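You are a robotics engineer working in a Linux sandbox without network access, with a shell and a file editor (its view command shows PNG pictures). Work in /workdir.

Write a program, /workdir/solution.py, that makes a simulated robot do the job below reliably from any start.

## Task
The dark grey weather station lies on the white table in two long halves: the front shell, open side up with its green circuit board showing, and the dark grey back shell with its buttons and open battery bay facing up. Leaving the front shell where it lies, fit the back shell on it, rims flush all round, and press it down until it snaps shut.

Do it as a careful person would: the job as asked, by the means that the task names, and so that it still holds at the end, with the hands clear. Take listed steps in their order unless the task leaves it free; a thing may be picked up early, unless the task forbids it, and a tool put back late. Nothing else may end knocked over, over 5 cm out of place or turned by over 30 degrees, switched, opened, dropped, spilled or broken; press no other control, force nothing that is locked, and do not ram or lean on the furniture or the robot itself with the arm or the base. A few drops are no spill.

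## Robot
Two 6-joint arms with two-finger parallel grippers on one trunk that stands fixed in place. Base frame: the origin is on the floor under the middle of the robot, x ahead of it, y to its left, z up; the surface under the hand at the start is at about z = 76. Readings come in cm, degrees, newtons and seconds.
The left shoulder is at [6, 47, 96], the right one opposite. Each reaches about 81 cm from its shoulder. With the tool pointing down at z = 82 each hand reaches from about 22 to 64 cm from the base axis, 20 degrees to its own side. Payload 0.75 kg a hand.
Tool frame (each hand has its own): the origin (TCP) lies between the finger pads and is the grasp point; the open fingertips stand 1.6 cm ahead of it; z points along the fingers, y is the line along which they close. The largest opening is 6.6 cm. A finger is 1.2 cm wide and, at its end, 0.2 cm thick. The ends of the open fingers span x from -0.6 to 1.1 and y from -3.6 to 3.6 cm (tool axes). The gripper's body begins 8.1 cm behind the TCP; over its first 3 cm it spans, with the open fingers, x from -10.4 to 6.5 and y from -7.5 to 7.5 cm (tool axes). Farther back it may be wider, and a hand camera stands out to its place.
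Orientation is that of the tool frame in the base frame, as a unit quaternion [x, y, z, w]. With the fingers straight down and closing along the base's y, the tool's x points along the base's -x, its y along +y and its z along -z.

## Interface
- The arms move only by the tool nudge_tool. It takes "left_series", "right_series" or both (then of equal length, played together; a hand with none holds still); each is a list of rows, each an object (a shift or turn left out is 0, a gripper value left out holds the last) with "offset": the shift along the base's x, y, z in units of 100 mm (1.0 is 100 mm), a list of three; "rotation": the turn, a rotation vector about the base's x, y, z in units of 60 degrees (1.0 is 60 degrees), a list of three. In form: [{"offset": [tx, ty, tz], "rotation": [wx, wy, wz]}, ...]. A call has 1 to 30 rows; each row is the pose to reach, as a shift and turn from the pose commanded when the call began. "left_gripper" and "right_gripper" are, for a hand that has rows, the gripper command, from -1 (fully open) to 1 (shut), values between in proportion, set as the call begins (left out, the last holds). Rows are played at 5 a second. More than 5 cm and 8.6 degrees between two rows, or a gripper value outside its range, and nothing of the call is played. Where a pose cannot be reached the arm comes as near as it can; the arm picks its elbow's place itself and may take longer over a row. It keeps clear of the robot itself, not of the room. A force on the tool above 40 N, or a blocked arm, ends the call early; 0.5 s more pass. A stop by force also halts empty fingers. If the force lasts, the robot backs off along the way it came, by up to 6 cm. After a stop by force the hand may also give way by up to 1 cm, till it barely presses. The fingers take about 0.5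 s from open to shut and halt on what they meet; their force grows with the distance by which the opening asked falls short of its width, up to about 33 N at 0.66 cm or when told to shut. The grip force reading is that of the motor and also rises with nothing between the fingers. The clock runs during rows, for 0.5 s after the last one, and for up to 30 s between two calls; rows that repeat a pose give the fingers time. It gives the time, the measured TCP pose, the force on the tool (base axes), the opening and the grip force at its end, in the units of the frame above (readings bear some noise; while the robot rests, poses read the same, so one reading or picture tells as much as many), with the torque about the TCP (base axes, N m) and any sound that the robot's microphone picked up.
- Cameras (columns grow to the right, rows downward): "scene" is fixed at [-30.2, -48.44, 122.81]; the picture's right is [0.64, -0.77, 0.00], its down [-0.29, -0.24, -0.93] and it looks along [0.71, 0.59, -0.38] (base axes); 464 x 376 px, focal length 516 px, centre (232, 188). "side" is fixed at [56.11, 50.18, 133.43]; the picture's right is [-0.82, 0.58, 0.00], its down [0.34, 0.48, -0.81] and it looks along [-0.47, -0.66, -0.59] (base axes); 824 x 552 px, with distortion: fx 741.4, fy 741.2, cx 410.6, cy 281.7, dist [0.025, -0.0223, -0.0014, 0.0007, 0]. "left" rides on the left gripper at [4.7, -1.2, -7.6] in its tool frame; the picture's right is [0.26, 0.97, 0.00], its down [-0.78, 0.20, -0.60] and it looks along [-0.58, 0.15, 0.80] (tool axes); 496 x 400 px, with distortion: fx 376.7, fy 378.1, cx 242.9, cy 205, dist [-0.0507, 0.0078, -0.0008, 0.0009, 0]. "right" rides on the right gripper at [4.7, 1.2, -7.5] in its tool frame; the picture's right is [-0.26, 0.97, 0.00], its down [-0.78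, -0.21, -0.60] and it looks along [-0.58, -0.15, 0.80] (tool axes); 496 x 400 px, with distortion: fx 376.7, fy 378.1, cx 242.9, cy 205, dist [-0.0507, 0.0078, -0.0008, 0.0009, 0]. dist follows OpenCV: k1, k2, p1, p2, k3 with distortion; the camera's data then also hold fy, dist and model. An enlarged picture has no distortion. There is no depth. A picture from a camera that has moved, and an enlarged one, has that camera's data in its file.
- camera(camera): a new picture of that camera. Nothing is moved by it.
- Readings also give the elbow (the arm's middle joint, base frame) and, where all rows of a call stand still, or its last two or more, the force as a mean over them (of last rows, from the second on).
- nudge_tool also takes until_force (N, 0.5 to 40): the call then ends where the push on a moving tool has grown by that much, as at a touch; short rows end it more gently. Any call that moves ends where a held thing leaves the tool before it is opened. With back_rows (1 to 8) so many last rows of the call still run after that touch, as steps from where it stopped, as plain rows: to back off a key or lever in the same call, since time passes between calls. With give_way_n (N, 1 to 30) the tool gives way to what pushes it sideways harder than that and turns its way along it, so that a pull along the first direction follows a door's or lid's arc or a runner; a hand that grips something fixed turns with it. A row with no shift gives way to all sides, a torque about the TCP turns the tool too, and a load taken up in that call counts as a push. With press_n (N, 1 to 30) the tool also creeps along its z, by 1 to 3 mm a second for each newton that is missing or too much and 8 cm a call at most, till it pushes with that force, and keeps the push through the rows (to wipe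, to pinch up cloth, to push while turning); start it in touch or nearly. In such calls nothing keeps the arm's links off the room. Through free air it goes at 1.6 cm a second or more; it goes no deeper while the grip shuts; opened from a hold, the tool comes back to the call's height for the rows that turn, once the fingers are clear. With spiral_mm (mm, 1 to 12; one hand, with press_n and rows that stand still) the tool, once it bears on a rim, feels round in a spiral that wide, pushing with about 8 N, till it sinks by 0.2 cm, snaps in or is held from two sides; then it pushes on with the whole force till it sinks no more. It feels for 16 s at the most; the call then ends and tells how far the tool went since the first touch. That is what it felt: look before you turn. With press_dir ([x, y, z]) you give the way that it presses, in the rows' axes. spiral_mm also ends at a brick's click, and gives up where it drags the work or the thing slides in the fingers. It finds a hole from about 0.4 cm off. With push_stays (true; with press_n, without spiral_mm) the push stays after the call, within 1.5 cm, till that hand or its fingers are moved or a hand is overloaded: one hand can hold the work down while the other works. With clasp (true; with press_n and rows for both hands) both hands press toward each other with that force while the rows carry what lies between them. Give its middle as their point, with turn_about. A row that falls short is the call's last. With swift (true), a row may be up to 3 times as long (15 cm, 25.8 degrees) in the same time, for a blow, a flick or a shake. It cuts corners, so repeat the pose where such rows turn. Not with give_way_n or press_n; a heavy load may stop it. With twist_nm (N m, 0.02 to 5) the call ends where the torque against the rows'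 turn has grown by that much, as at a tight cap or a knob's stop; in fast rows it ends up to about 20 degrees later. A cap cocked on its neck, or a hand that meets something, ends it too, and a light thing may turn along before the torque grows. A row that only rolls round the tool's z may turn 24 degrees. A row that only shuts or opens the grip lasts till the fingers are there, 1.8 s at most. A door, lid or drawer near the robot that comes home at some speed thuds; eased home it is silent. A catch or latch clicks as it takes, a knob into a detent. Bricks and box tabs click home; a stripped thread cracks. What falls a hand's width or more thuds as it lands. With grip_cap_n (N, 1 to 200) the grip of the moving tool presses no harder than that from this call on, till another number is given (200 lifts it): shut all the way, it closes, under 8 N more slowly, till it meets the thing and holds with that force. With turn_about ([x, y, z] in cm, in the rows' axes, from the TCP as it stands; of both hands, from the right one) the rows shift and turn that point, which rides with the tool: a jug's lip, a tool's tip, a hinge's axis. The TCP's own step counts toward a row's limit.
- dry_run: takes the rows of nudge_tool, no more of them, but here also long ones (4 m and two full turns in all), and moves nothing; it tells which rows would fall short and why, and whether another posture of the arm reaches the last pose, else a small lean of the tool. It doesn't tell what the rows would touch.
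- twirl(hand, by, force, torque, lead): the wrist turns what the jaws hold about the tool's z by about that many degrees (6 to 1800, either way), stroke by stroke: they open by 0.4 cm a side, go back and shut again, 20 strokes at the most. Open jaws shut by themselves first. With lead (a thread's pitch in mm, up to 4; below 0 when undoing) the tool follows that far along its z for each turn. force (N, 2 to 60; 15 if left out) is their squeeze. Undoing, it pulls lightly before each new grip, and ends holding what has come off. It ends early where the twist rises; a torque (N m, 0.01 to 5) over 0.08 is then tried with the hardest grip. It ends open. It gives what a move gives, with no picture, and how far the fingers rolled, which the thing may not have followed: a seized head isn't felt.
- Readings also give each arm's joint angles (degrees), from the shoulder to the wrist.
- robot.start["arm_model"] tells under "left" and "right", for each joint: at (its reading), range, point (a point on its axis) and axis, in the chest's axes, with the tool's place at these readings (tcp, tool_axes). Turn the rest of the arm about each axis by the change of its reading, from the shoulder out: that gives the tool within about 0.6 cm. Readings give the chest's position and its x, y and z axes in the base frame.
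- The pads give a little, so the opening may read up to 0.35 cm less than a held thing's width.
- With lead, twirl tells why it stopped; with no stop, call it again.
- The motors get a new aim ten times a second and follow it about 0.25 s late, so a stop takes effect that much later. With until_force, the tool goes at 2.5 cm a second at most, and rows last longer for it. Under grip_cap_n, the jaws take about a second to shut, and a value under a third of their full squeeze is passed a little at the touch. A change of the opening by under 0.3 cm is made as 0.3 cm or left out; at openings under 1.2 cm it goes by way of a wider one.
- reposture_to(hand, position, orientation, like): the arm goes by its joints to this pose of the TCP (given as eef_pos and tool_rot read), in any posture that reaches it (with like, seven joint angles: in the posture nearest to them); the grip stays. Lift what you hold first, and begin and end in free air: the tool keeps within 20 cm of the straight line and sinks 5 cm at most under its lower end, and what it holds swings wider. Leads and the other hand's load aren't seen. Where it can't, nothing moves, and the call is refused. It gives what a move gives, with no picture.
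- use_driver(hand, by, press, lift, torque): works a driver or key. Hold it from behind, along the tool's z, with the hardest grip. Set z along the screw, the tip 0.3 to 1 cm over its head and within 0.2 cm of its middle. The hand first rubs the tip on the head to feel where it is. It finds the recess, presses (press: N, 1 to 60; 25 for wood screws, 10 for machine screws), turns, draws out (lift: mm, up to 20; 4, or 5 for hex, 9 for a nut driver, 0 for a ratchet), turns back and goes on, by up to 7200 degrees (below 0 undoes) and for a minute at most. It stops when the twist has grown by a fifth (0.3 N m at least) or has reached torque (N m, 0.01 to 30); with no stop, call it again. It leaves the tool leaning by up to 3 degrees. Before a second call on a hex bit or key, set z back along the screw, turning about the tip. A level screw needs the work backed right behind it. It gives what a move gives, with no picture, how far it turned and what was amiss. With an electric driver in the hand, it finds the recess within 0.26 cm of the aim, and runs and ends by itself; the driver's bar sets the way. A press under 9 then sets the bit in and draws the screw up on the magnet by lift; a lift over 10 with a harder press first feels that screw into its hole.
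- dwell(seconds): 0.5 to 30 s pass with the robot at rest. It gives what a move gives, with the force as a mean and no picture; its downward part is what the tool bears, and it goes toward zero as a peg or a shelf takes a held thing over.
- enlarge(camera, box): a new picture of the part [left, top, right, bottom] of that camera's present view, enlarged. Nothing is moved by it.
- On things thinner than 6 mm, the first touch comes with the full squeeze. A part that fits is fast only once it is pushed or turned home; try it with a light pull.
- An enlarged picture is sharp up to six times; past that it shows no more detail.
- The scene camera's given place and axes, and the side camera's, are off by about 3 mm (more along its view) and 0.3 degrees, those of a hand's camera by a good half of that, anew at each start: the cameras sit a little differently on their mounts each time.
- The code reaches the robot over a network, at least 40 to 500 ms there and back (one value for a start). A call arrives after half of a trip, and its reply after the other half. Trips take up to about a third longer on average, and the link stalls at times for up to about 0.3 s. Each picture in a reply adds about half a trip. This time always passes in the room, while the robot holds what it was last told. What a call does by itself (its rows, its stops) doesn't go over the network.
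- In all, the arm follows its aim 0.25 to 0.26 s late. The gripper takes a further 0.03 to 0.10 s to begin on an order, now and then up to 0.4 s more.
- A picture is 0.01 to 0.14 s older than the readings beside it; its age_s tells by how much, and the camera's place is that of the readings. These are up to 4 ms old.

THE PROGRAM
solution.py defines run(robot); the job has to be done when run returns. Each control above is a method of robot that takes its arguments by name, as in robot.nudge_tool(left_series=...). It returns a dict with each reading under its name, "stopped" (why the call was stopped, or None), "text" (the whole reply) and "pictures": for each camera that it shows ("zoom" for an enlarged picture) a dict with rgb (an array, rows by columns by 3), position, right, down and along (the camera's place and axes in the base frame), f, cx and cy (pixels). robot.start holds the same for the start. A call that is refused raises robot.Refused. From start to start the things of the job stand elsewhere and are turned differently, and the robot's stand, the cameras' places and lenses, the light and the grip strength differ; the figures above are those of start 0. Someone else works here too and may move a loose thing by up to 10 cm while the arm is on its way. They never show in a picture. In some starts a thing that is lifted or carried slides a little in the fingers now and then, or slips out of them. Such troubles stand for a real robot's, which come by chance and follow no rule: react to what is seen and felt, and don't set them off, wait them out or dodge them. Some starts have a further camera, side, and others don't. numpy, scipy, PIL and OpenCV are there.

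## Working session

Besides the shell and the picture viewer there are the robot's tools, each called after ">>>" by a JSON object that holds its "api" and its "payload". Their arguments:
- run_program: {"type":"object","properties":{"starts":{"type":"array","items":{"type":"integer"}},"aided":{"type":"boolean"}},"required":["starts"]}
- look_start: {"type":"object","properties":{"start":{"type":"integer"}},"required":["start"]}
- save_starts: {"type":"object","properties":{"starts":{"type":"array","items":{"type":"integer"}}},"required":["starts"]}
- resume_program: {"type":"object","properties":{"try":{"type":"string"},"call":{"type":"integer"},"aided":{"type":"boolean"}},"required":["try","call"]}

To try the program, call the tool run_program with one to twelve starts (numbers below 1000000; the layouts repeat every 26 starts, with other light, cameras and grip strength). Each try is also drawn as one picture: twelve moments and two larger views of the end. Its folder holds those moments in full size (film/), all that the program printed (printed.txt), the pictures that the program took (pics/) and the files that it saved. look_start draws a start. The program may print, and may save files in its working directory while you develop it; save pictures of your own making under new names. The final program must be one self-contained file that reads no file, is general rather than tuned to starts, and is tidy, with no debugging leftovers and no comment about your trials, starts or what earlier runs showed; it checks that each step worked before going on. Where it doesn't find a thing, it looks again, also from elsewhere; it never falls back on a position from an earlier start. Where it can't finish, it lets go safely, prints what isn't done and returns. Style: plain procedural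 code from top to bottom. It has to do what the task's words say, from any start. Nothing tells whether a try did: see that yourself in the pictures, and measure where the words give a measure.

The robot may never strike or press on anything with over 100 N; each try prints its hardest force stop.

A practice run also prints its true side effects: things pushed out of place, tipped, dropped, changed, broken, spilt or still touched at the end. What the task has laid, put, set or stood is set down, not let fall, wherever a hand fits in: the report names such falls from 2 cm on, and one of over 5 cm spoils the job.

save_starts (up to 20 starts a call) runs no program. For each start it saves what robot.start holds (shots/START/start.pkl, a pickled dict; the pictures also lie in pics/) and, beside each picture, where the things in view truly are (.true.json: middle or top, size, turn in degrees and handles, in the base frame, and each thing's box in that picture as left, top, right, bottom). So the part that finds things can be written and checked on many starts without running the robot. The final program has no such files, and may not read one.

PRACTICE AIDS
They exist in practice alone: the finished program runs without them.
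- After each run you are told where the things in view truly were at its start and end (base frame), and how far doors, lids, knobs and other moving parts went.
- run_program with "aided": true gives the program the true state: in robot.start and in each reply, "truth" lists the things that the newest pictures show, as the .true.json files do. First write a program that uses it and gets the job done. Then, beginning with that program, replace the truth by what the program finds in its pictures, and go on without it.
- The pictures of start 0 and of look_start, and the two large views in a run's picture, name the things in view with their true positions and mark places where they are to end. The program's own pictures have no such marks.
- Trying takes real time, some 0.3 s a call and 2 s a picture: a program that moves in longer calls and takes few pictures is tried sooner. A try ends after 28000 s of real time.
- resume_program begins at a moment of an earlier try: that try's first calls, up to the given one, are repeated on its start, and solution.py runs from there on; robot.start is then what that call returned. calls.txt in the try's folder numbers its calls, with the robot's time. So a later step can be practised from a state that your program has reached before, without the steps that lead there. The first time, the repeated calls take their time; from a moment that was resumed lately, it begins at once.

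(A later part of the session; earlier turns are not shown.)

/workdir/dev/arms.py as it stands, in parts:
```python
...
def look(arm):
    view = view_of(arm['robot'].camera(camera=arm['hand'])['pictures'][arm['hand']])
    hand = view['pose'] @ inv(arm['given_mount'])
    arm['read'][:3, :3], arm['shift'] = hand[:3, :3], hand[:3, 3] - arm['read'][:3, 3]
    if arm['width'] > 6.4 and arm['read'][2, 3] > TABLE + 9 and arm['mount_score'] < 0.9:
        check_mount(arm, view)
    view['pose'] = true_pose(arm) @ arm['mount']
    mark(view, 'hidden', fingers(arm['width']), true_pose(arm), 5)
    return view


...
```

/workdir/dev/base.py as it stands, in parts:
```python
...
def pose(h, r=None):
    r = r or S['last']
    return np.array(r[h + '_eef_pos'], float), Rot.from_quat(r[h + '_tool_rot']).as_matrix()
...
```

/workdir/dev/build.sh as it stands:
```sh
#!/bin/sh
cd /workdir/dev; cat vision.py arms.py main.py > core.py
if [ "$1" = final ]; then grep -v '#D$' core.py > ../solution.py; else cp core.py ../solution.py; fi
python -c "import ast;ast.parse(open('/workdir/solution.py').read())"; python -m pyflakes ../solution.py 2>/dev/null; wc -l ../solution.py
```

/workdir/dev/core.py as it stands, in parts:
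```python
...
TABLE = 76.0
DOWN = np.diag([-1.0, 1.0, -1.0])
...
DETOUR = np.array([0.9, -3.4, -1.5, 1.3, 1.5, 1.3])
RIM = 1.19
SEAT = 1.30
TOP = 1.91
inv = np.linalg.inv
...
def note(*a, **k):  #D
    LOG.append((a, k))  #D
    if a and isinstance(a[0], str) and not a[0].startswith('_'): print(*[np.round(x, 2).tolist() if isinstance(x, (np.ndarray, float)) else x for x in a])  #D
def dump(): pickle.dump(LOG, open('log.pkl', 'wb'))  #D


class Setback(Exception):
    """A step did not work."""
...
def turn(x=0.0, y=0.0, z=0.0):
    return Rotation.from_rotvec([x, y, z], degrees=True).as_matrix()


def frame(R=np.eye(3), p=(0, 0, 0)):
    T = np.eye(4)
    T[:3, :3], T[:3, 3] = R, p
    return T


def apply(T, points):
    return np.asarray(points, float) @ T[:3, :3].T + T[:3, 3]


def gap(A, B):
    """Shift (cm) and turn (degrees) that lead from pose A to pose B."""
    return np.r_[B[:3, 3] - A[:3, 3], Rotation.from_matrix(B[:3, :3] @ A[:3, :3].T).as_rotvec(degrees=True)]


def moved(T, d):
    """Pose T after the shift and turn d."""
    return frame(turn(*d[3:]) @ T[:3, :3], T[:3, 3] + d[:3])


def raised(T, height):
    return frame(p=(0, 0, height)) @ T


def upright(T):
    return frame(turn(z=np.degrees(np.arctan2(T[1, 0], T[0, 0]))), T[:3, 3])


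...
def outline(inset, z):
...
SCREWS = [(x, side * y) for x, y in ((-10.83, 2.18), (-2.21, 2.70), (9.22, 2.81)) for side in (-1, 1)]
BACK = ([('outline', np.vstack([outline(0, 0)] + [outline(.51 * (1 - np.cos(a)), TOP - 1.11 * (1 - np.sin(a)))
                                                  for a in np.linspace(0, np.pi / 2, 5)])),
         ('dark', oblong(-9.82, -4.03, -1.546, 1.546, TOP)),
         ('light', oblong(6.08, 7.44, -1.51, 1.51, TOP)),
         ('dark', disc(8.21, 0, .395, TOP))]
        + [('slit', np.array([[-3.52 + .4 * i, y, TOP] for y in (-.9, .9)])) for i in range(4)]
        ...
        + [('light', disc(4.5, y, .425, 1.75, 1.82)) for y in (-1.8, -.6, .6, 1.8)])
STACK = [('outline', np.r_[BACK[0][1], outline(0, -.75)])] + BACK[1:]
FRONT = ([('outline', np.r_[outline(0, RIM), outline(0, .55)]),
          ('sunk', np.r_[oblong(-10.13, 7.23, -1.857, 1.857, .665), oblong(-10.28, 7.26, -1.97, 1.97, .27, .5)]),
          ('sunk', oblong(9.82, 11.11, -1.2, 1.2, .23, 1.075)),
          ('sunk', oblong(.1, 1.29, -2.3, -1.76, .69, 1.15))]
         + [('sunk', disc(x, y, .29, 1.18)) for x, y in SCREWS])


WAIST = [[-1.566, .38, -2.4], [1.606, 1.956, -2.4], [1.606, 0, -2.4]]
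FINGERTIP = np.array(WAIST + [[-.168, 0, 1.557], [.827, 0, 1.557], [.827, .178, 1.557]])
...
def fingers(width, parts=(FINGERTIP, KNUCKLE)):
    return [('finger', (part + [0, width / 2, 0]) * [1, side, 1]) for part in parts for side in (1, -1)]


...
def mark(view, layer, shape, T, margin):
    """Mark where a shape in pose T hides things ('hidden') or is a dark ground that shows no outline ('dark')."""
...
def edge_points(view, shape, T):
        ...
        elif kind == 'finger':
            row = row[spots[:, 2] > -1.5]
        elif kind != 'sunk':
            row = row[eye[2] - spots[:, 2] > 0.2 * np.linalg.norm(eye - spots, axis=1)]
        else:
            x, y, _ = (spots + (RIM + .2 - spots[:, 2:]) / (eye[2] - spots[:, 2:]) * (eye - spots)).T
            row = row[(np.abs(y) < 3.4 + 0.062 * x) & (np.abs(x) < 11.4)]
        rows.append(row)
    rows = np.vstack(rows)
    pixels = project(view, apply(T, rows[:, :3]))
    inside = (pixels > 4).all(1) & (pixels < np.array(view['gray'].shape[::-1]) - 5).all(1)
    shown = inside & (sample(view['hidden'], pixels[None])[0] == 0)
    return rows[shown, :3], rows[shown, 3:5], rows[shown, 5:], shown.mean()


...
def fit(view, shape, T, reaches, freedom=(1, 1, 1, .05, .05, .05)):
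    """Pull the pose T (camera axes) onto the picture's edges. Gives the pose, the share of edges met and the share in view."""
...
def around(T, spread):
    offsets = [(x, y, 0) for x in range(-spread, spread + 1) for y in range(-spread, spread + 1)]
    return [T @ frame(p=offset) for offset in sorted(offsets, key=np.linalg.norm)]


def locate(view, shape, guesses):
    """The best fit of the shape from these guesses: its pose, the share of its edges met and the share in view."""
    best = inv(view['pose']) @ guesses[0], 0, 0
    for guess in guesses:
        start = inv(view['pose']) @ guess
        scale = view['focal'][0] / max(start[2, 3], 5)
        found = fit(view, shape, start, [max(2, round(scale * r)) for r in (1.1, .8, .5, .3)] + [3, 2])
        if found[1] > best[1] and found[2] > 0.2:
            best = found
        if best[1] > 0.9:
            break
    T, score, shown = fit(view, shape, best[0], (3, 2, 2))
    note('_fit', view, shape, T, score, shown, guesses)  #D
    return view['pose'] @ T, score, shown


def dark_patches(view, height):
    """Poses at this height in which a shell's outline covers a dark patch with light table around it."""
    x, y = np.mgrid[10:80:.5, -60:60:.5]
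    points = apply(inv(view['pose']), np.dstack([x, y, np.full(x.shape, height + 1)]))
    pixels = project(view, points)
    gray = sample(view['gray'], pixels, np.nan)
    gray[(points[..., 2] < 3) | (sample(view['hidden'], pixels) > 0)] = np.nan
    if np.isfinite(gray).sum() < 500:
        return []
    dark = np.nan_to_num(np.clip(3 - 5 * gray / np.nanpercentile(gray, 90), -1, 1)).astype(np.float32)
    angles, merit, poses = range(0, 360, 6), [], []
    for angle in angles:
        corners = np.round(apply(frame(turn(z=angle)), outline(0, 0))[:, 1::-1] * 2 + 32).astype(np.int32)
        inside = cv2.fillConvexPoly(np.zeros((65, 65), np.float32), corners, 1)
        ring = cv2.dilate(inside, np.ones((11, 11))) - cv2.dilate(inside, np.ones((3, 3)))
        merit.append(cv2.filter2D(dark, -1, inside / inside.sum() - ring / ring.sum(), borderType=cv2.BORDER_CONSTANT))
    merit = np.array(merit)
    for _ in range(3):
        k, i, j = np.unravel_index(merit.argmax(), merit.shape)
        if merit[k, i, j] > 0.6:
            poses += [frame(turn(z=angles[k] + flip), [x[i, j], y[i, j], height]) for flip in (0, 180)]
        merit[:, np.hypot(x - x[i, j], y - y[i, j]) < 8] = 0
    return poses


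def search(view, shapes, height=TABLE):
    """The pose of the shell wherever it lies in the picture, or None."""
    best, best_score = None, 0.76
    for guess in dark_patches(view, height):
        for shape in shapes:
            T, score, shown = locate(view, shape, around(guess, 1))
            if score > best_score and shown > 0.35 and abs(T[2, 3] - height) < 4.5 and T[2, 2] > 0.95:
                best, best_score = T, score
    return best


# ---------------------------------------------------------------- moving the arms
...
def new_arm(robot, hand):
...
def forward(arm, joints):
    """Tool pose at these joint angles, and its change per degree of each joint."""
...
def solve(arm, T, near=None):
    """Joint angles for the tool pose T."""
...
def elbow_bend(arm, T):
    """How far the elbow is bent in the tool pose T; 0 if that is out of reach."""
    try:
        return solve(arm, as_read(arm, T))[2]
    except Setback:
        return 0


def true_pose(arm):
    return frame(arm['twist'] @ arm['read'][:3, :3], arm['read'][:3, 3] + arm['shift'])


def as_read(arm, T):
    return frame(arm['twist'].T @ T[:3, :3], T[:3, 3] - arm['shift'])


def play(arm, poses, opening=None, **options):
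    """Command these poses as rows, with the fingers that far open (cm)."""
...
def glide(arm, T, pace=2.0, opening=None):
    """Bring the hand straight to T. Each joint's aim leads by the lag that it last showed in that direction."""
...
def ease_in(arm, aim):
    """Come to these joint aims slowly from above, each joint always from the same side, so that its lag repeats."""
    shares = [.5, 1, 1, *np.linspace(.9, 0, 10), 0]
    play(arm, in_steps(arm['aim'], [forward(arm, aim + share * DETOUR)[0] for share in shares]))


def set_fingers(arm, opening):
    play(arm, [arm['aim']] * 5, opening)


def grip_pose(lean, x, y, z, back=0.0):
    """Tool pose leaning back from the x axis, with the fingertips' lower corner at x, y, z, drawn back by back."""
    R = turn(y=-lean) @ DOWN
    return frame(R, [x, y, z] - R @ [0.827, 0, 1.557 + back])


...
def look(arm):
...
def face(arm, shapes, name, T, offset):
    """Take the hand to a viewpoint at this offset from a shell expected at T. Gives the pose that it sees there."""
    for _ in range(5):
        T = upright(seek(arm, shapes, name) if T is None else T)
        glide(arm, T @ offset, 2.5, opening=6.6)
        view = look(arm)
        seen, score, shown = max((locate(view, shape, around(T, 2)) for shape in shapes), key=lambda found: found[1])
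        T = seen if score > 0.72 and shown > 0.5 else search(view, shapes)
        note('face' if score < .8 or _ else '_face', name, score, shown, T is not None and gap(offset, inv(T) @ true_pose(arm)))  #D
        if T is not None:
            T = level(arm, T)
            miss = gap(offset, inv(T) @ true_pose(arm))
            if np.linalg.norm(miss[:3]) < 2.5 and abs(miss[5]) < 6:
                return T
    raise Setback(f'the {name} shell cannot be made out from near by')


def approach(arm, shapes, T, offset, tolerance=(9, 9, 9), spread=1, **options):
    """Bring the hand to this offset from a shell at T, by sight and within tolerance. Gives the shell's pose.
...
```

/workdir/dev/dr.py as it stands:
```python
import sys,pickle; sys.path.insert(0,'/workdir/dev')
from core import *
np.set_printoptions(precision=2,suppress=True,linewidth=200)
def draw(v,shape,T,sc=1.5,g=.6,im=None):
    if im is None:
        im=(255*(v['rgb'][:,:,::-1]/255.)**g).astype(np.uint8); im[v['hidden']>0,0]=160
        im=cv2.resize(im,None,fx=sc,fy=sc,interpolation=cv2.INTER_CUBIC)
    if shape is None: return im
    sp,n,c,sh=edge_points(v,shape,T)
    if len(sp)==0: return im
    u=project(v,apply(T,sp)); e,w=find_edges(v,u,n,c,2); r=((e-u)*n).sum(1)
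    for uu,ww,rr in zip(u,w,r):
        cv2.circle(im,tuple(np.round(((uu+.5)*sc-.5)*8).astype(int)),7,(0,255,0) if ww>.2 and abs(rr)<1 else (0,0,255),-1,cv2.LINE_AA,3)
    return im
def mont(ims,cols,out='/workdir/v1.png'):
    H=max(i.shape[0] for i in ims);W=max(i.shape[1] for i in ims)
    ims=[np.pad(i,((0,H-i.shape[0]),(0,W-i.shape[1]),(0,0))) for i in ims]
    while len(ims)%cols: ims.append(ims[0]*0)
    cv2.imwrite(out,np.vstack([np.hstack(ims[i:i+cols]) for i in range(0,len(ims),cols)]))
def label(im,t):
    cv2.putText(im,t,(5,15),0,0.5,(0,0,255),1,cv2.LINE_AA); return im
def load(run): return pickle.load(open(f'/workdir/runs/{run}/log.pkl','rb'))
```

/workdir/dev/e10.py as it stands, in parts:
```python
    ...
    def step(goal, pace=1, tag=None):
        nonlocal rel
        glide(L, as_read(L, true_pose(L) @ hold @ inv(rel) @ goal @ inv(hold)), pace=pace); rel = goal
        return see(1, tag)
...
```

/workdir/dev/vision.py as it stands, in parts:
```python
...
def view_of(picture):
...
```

View /workdir/v1.png

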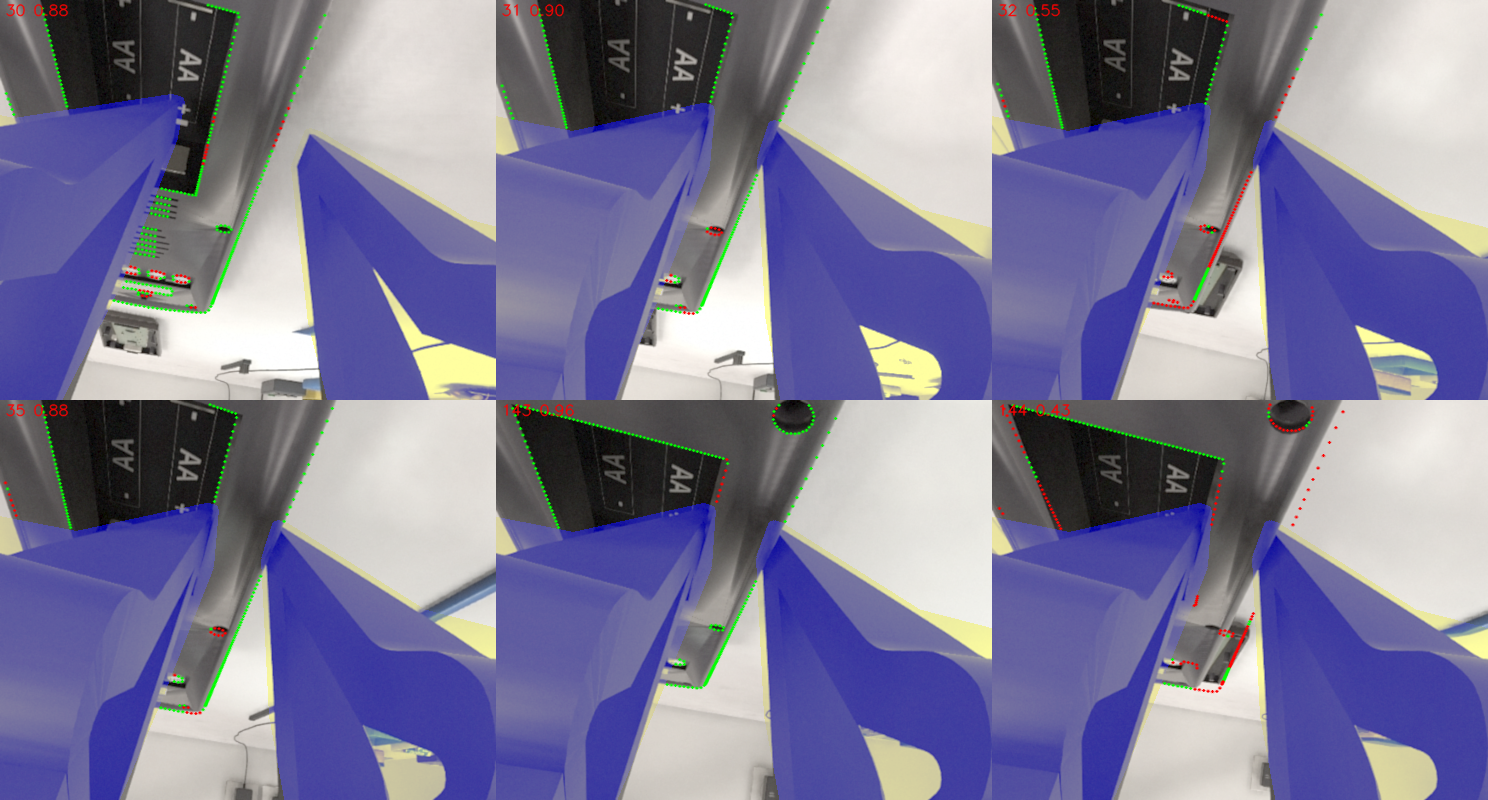

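```bash
cd /workdir/dev; cp vision.py vision_c3.py; cp arms.py arms_c3.py; cp main.py main_c3.py
python - <<'E'
s=open('vision.py').read()
s=s.replace("""STACK = [('outline', np.r_[BACK[0][1], outline(0, -.75)])] + BACK[1:]
""","""MARKINGS = BACK[1:]
STACK = [('outline', np.r_[BACK[0][1], outline(0, -.75)])] + MARKINGS
""")
s=s.replace("""for x, y in SCREWS])


WAIST""","""for x, y in SCREWS])
WAIST""")
s=s.replace("""    rows = np.vstack(rows)
    pixels""","""    rows = np.vstack(rows)
    if len(rows) == 0:
        return [], [], [], 0
    pixels""")
a=s.index('def locate'); b=s.index('def dark_patches')
s=s[:a]+'''def locate(view, shapes, guesses, reach=1.1):
    """The best fit from these guesses: its pose, the share of its edges met and the share in view.

    The shapes are tried in their order until one fits well."""
    fits = []
    for shape in shapes:
        best = inv(view['pose']) @ guesses[0], 0, 0
        for guess in guesses:
            start = inv(view['pose']) @ guess
            pixels = reach * view['focal'][0] / max(start[2, 3], 5)
            found = fit(view, shape, start, [max(2, round(pixels * share)) for share in (1, .73, .45, .27)] + [3, 2])
            if found[1] > best[1] and found[2] > 0.2:
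                best = found
            if best[1] > 0.9:
                break
        fits.append(fit(view, shape, best[0], (3, 2, 2)))
        note('_fit', view, shape, *fits[-1], guesses)  #D
        if fits[-1][1] > 0.85:
            break
    T, score, shown = max(fits, key=lambda found: found[1])
    return view['pose'] @ T, score, shown


'''+s[b:]
a=s.index('def search')
s=s[:a]+'''def search(view, shapes, height=TABLE):
    """The pose of the shell wherever its outline lies in the picture, or None."""
    best, best_score = None, 0.76
    for guess in dark_patches(view, height):
        T, score, shown = locate(view, [shape for shape in shapes if shape is not MARKINGS], around(guess, 1))
        if score > best_score and shown > 0.35 and abs(T[2, 3] - height) < 4.5 and T[2, 2] > 0.95:
            best, best_score = T, score
    return best


'''
open('vision.py','w').write(s)

s=open('arms.py').read()
s=s.replace("max((locate(view, shape, around(T, 2)) for shape in shapes), key=lambda found: found[1])","locate(view, shapes, around(T, 2))")
s=s.replace("""        view = look(arm)
        seen, score, _ = max((locate(view, shape, around(T, spread)) for shape in shapes), key=lambda found: found[1])""","""        seen, score, _ = locate(look(arm), shapes, around(T, spread))""")
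open('arms.py','w').write(s)
E
cat > main.py <<'E'
# ---------------------------------------------------------------- the job

WATCH = frame(turn(z=180) @ DOWN, [15.7, 0, 20])
ENDS = np.array([[-11.7, 0, 0], [11.7, 0, 0]])


def choose_grip(left, back, front):
    """A pinch of the battery bay's side wall with which the arm reaches both shells, not stretched if possible."""
    grips = [grip_pose(lean, -6.3, 2.38 * side, 0.55)
             for side, lean in ((1, 25), (1, 32), (-1, 25), (-1, 32), (1, 38), (-1, 38), (-1, 43), (-1, 48))]
    bends = [min(elbow_bend(left, back @ grip), elbow_bend(left, raised(front, RIM) @ grip), 38) for grip in grips]
    note('grip' if np.argmax(bends) else '_grip', int(np.argmax(bends)), max(bends))  #D
    if max(bends) < 15:
        raise Setback("the shells are out of the left arm's reach")
    return grips[int(np.argmax(bends))]


def take_hold(left, back, front):
    """Pinch the back shell by the wall of its battery bay. Gives the pose in which it lies."""
    shapes = [BACK, STACK, MARKINGS]
    back = face(left, shapes, 'back', back, grip_pose(15, -14, 0, 0, 11))
    grip = choose_grip(left, back, front)
    back = approach(left, shapes, back, raised(grip, 4.5))
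    back = approach(left, shapes, back, raised(grip, 2.2), (.4, .25, .5), opening=3.4)
    back = approach(left, shapes, back, grip, (.35, .3, .2), spread=0)
    set_fingers(left, 0)
    if not 1.2 < left['width'] < 2.2:
        raise Setback('the fingers have missed the wall of the battery bay')
    left['hold'] = inv(true_pose(left)) @ back
    return back


def check_hold(left):
    """See with the hand's own camera whether the shell has drooped in the fingers. Gives the droop in its own axes."""
    T, pivot = true_pose(left) @ left['hold'], np.array([-6.5, 0, 0.8])
    guesses = [T @ frame(turn(y=angle), pivot - turn(y=angle) @ pivot) for angle in range(0, 22, 3)]
    seen, score, _ = locate(look(left), [BACK], guesses, reach=0.5)
    slide = gap(np.eye(4), inv(T) @ seen)
    note('hold' if score < .7 or abs(slide[4]) > 1.5 else '_hold', left['width'], score, slide)  #D
    droop = moved(np.eye(4), slide * [1, 0, 1, 0, 1, 0]) if score > 0.6 else np.eye(4)
    left['hold'] = left['hold'] @ droop
    if -left['hold'][2, 2] < np.cos(np.radians(52)):
        raise Setback('the back shell hangs too steeply in the fingers')
    return droop


def see_held(left, right, front, expected, spread):
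    """The held shell's pose in the front shell's axes as the right hand sees it, and that picture."""
    view = look(right)
    mark(view, 'hidden', fingers(left['width']), front @ expected @ inv(left['hold']), 4)
    mark(view, 'dark', FRONT[:1], front, 3)
    seen, score, _ = locate(view, [BACK], around(front @ expected, spread))
    note('_held', score, _, gap(expected, inv(front) @ seen))  #D
    if score < 0.7:
        seen = search(view, [BACK], (front @ expected)[2, 3]) if score < 0.6 or spread > 1 else seen
    if seen is None:
        raise Setback('the held shell cannot be made out')
    return inv(front) @ seen, view


def hand_for(left, now, goal):
    """The left hand's pose that takes the held shell from now to goal, both in the front shell's axes."""
    return true_pose(left) @ left['hold'] @ inv(now) @ goal @ inv(left['hold'])


def carry(left, right, front):
    """Carry the shell low over the front shell, checking both on the way. Gives the front's pose and the shell's on it."""
    glide(left, raised(true_pose(left), 2.8), 0.6)
    check_hold(left)
    now = inv(front) @ true_pose(left) @ left['hold']
    for x in (-24, -14):
        goal = frame(turn(y=-5), (x, 0, 3.7))
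        for _ in range(5):
            glide(left, hand_for(left, now, goal), 1.5)
            now, view = see_held(left, right, front, goal @ check_hold(left), 3 if x < -20 else 1)
            held = front @ now
            view['dark'][:] = 0
            mark(view, 'hidden', BACK[:1], held, 6)
            seen, score, _ = locate(view, [FRONT], around(front, 2))
            note('leg' if score < .85 or np.abs(gap(front, seen)[[0, 1, 2, 5]]).max() > .1 or np.abs(gap(goal, now)[:3]).max() > 4 else '_leg', x, gap(goal, now), 'front', score, _, gap(front, seen))  #D
            in_place = score > 0.7 and np.linalg.norm(gap(front, seen)[:3]) < 2.5
            front = seen if in_place else face(right, [FRONT], 'front', None, WATCH)
            now = inv(front) @ held
            miss = gap(goal, now)
            if np.linalg.norm(miss[:2]) < 3 and miss[2] > -1 and miss[4] < 4:
                break
        else:
            raise Setback('the back shell cannot be brought up to the front shell')
    goal = frame(turn(y=-3), (0, 0, RIM + 2))
    glide(left, hand_for(left, now, goal), 1.0)
    return front, see_held(left, right, front, goal @ check_hold(left), 1)[0]


def line_up(left, right, front, now, goal, lags, tolerance):
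    """Repeat one slow approach until the held shell's ends are at goal. Gives its pose and the arm's joint aims."""
    for count in range(16):
        lag = np.mean(lags[-4:], 0) if lags else left['lag'][(DETOUR < 0).astype(int), range(6)]
        aim = solve(left, as_read(left, hand_for(left, now, goal))) + lag
        ease_in(left, aim)
        lags.append(aim - solve(left, left['read']))
        now = see_held(left, right, front, goal, 1)[0]
        miss = np.abs(apply(now, ENDS) - apply(goal, ENDS))
        note('_cycle', count, gap(goal, now), miss)  #D
        if miss[:, :2].max() < tolerance + 0.006 * count and miss[:, 2].max() < tolerance + 0.2 + 0.01 * count:
            return now, aim
    raise Setback('the shells cannot be lined up')


def lay_on(left, right, front, now):
    """Line the shell up just above the front shell's rim and lower it; let go once it has come down flush."""
    seat, lags, drift = frame(p=(0, 0, SEAT)), [], np.zeros(6)
    seat = moved(seat, np.array(FORCE.pop(0) if FORCE else [0] * 6))  #D
    now, aim = line_up(left, right, front, now, raised(seat, 1.3), lags, 2)
    for _ in range(4):
        now, aim = line_up(left, right, front, now, moved(raised(seat, 0.65), -drift), lags, 0.05)
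        down = raised(now, SEAT - 0.15 - now[2, 3])
        way = solve(left, as_read(left, hand_for(left, now, down))) - solve(left, left['read'])
        play(left, [forward(left, aim + share * way)[0] for share in [*np.linspace(.1, 1, 10), 1]])
        now = see_held(left, right, front, seat, 0)[0]
        note('down', len(lags), gap(seat, now))  #D
        if np.abs(apply(now, ENDS) - apply(seat, ENDS))[:, :2].max() < 0.08:
            break
        drift += gap(seat, now) * [.6, .6, 0, 0, 0, .6]
    withdraw(left)


def withdraw(left):
    """Open the fingers, rise and go aside."""
    left['hold'] = None
    if left['width'] < 3:
        set_fingers(left, 3.4)
    glide(left, raised(true_pose(left), 4), 0.8)
    T = true_pose(left)
    glide(left, frame(T[:3, :3], [T[0, 3], max(T[1, 3], 30), TABLE + 18]), 2.5, opening=6.6)


def nudge(right, stack, x, y, direction, distance):
    """Push the back shell's wall at x, y with the upright edges of the open fingers, up to the front shell's wall."""
    wall, shapes = frame(turn(z=direction), [x, y, -SEAT]), [STACK, MARKINGS]
    apart, beside, past = (wall @ grip_pose(20.5, depth - 0.94, 0, z) for depth, z in ((-1.5, 5.5), (-.8, .5), (.2, .5)))
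    if min(elbow_bend(right, stack @ offset) for offset in (apart, past)) < 15:
        return stack
    stack = approach(right, shapes, stack, apart, spread=2, pace=2.5)
    stack = before = approach(right, shapes, stack, beside, (.35, .35, .25))
    for _ in range(5):
        stack = approach(right, shapes, stack, past, spread=0, pace=0.15)
        note('pushed', direction, (inv(before @ wall) @ stack @ wall)[0, 3])  #D
        if (inv(before @ wall) @ stack @ wall)[0, 3] > distance:
            break
    glide(right, stack @ beside, 0.5)
    glide(right, stack @ apart, 1.5)
    return face(right, shapes, 'back', stack, raised(WATCH, -SEAT))


def make_flush(right, front):
    """Check how the back shell has come to lie, and push it home where it juts out. Gives its pose."""
    view = look(right)
    mark(view, 'dark', FRONT[:1], front, 3)
    stack, score, _ = locate(view, [BACK], around(raised(front, SEAT), 1))
    miss = (apply(inv(front) @ stack, ENDS) - ENDS)[:, :2]
    note('laid', score, gap(frame(p=(0, 0, SEAT)), inv(front) @ stack), miss[:, 1])  #D
    if score < 0.6 or np.abs(miss).max() > 0.4 or miss[0, 0] < -0.15:
        raise Setback("the back shell does not lie on the front shell's rim")
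    stack = face(right, [STACK, MARKINGS], 'back', stack, raised(WATCH, -SEAT))
    if miss[0, 0] > 0.11:
        stack = nudge(right, stack, 11.2, 0, 180, miss[0, 0])
    if np.abs(miss[:, 1]).max() > 0.11:
        side = np.sign(miss[:, 1].sum())
        stack = nudge(right, stack, 0, 3.58 * side, -86.6 * side, np.abs(miss[:, 1]).max())
    return stack


def press(right, stack):
    """Press on the middle of the back shell, clear of its buttons, a little harder each time until it snaps."""
    touch = stack @ frame(turn(z=180) @ DOWN, [0.4, 0, TOP + 1.56])
    glide(right, raised(touch, 3), 2.0, opening=0)
    glide(right, raised(touch, 0.3), 0.8)
    outward = touch[:2, 3] - right['points'][0, :2]
    way = np.r_[-0.2 * outward / np.linalg.norm(outward), -1]
    note('_touch', gap(touch, true_pose(right))[:3])  #D
    for newtons in (12, 18, 23, 27, 30):
        play(right, [right['aim']] * 15, press_n=newtons, press_dir=(way / np.linalg.norm(way)).tolist())
        note('press' if 'snap' in right['sounds'] or newtons == 30 else '_press', newtons, gap(touch, true_pose(right))[:3])  #D
        if 'snap' in right['sounds']:
            break
    glide(right, frame(p=-9 * way) @ true_pose(right), 1.0)
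    if 'snap' not in right['sounds']:
        raise Setback('the shells have not snapped under the press')


def set_down(left, spot):
    """Level the held shell and put it back where it was taken from."""
    held = true_pose(left) @ left['hold']
    if np.linalg.norm(gap(held, spot)[:2]) > 3:
        for T in (upright(held), spot):
            glide(left, frame(T[:3, :3] @ turn(y=-4), [*T[:2, 3], TABLE + 4]) @ inv(left['hold']), 1.2)
    glide(left, raised(spot, -0.2) @ inv(left['hold']), 0.5)


def stand_back(right, front):
    """Lift the right hand off the shells and take it back to its viewpoint."""
    if true_pose(right)[2, 3] < TABLE + 10:
        glide(right, raised(true_pose(right), 6), 1.0)
    if front is not None:
        glide(right, front @ WATCH, 2.5, opening=6.6)


def attempt(step, arm, *arguments):
    """Do a step that makes things safe; its failure must not keep the next one from being done."""
    try:
        step(arm, *arguments)
    except (Setback, arm['robot'].Refused) as trouble:
        print('Setback:', trouble)


FORCE = []  #D
def run(robot):
    try: job(robot)  #D
    finally: dump()  #D
def job(robot):  #D
    left, right = new_arm(robot, 'left'), new_arm(robot, 'right')
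    front = back = None
    for _ in range(8):
        try:
            if back is None or np.linalg.norm(gap(back, front)[:2]) > 24:
                front = face(right, [FRONT], 'front', front, WATCH)
            back = take_hold(left, back, front)
            front, now = carry(left, right, front)
            lay_on(left, right, front, now)
            back = raised(front, SEAT)
            back = make_flush(right, front)
            front = raised(back, -SEAT)
            press(right, back)
        except (Setback, robot.Refused) as trouble:
            print('Setback:', trouble)
            if left['hold'] is not None:
                if left['width'] > 1:
                    attempt(set_down, left, back)
                back = true_pose(left) @ left['hold']
                back[2, 3] = TABLE + 0.5
            attempt(withdraw, left)
            attempt(stand_back, right, front)
        if 'snap' in left['sounds'] + right['sounds']:
            print('The back shell has snapped shut on the front shell.')
            return
    print('Not done: the back shell has not snapped shut on the front shell.')
E
./build.sh
python - <<'E'
import sys; sys.path.insert(0,'/workdir/dev')
from dr import *
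import core
# re-fit logged left-camera hold pictures with the shorter reach
for r,idx in (('025_start14',(31,32,35,38,143,144,147)),('025_start3',(27,28,31,42)),('025_start21',None)):
    F=[a for a,k in load(r) if a[0]=='_fit']
    idx=idx or [i for i,a in enumerate(F) if len(a[6])==5]
    for i in idx:
        a=F[i]; T=a[6][0]; pivot=np.array([-6.5,0,.8])
        g=[T @ frame(turn(y=angle), pivot - turn(y=angle) @ pivot) for angle in range(0, 22, 3)]
        for reach in (.5,):
            s,sc,_=locate(a[1],[BACK],g,reach); print(r,i,len(a[6]),round(a[4],2),'->',round(sc,2),gap(np.eye(4),inv(T)@s))
E
```

```text
743 ../solution.py
025_start14 31 5 0.9 -> 0.91 [-0.06 -0.12 -0.04  3.79  0.06 -0.97]
025_start14 32 5 0.55 -> 0.8 [ 0.   -0.07  0.01  0.36  0.05 -0.52]
025_start14 35 5 0.88 -> 0.87 [-0.02  0.04 -0.04  0.35  0.12 -0.1 ]
025_start14 38 5 0.88 -> 0.87 [ 0.01 -0.03  0.    0.09  0.09 -0.05]
025_start14 143 5 0.96 -> 0.96 [-0.03 -0.1   0.06 -0.01 -0.28 -0.31]
025_start14 144 5 0.43 -> 0.72 [ 0.08 -0.23 -0.04 -1.04 -0.34 -1.  ]
025_start14 147 5 0.95 -> 0.96 [ 0.    0.01  0.02 -0.1   0.08 -0.1 ]
025_start3 27 5 0.87 -> 0.87 [ 0.02 -0.2   0.01 -0.2  -0.26 -1.19]
025_start3 28 5 0.97 -> 0.97 [-0.01  0.03  0.    0.02  0.26 -0.02]
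025_start3 31 5 0.98 -> 0.98 [ 0.13 -0.05 -1.2  -0.39 10.04 -0.48]
025_start3 42 5 0.96 -> 0.96 [ 0.03 -0.18  0.03 -0.05 -0.25 -1.09]
025_start21 27 5 0.75 -> 0.75 [ 0.01  0.07  0.03  1.12 -0.15  1.53]
025_start21 28 5 0.76 -> 0.77 [-0.04  0.06 -0.39  0.62  3.59  0.34]
025_start21 31 5 0.84 -> 0.85 [-0.05  0.01 -0.49  0.16  4.64  0.14]
```

```bash
cd /workdir/dev; python - <<'E'
s=open('arms.py').read()
old="""    view = view_of(arm['robot'].camera(camera=arm['hand'])['pictures'][arm['hand']])
"""
new="""    reply = arm['robot'].camera(camera=arm['hand'])
    arm['sounds'] += str(reply.get('heard') or '')
    view = view_of(reply['pictures'][arm['hand']])
"""
assert old in s
open('arms.py','w').write(s.replace(old,new))
E
./build.sh; grep -n "def locate" -A24 vision.py | head -40; grep -c "" main.py
```

```text
745 ../solution.py
217:def locate(view, shapes, guesses, reach=1.1):
218-    """The best fit from these guesses: its pose, the share of its edges met and the share in view.
219-
220-    The shapes are tried in their order until one fits well."""
221-    fits = []
222-    for shape in shapes:
223-        best = inv(view['pose']) @ guesses[0], 0, 0
224-        for guess in guesses:
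225-            start = inv(view['pose']) @ guess
226-            pixels = reach * view['focal'][0] / max(start[2, 3], 5)
227-            found = fit(view, shape, start, [max(2, round(pixels * share)) for share in (1, .73, .45, .27)] + [3, 2])
228-            if found[1] > best[1] and found[2] > 0.2:
229-                best = found
230-            if best[1] > 0.9:
231-                break
232-        fits.append(fit(view, shape, best[0], (3, 2, 2)))
233-        note('_fit', view, shape, *fits[-1], guesses)  #D
234-        if fits[-1][1] > 0.85:
235-            break
236-    T, score, shown = max(fits, key=lambda found: found[1])
237-    return view['pose'] @ T, score, shown
238-
239-
240-def dark_patches(view, height):
241-    """Poses at this height in which a shell's outline covers a dark patch with light table around it."""
246
```

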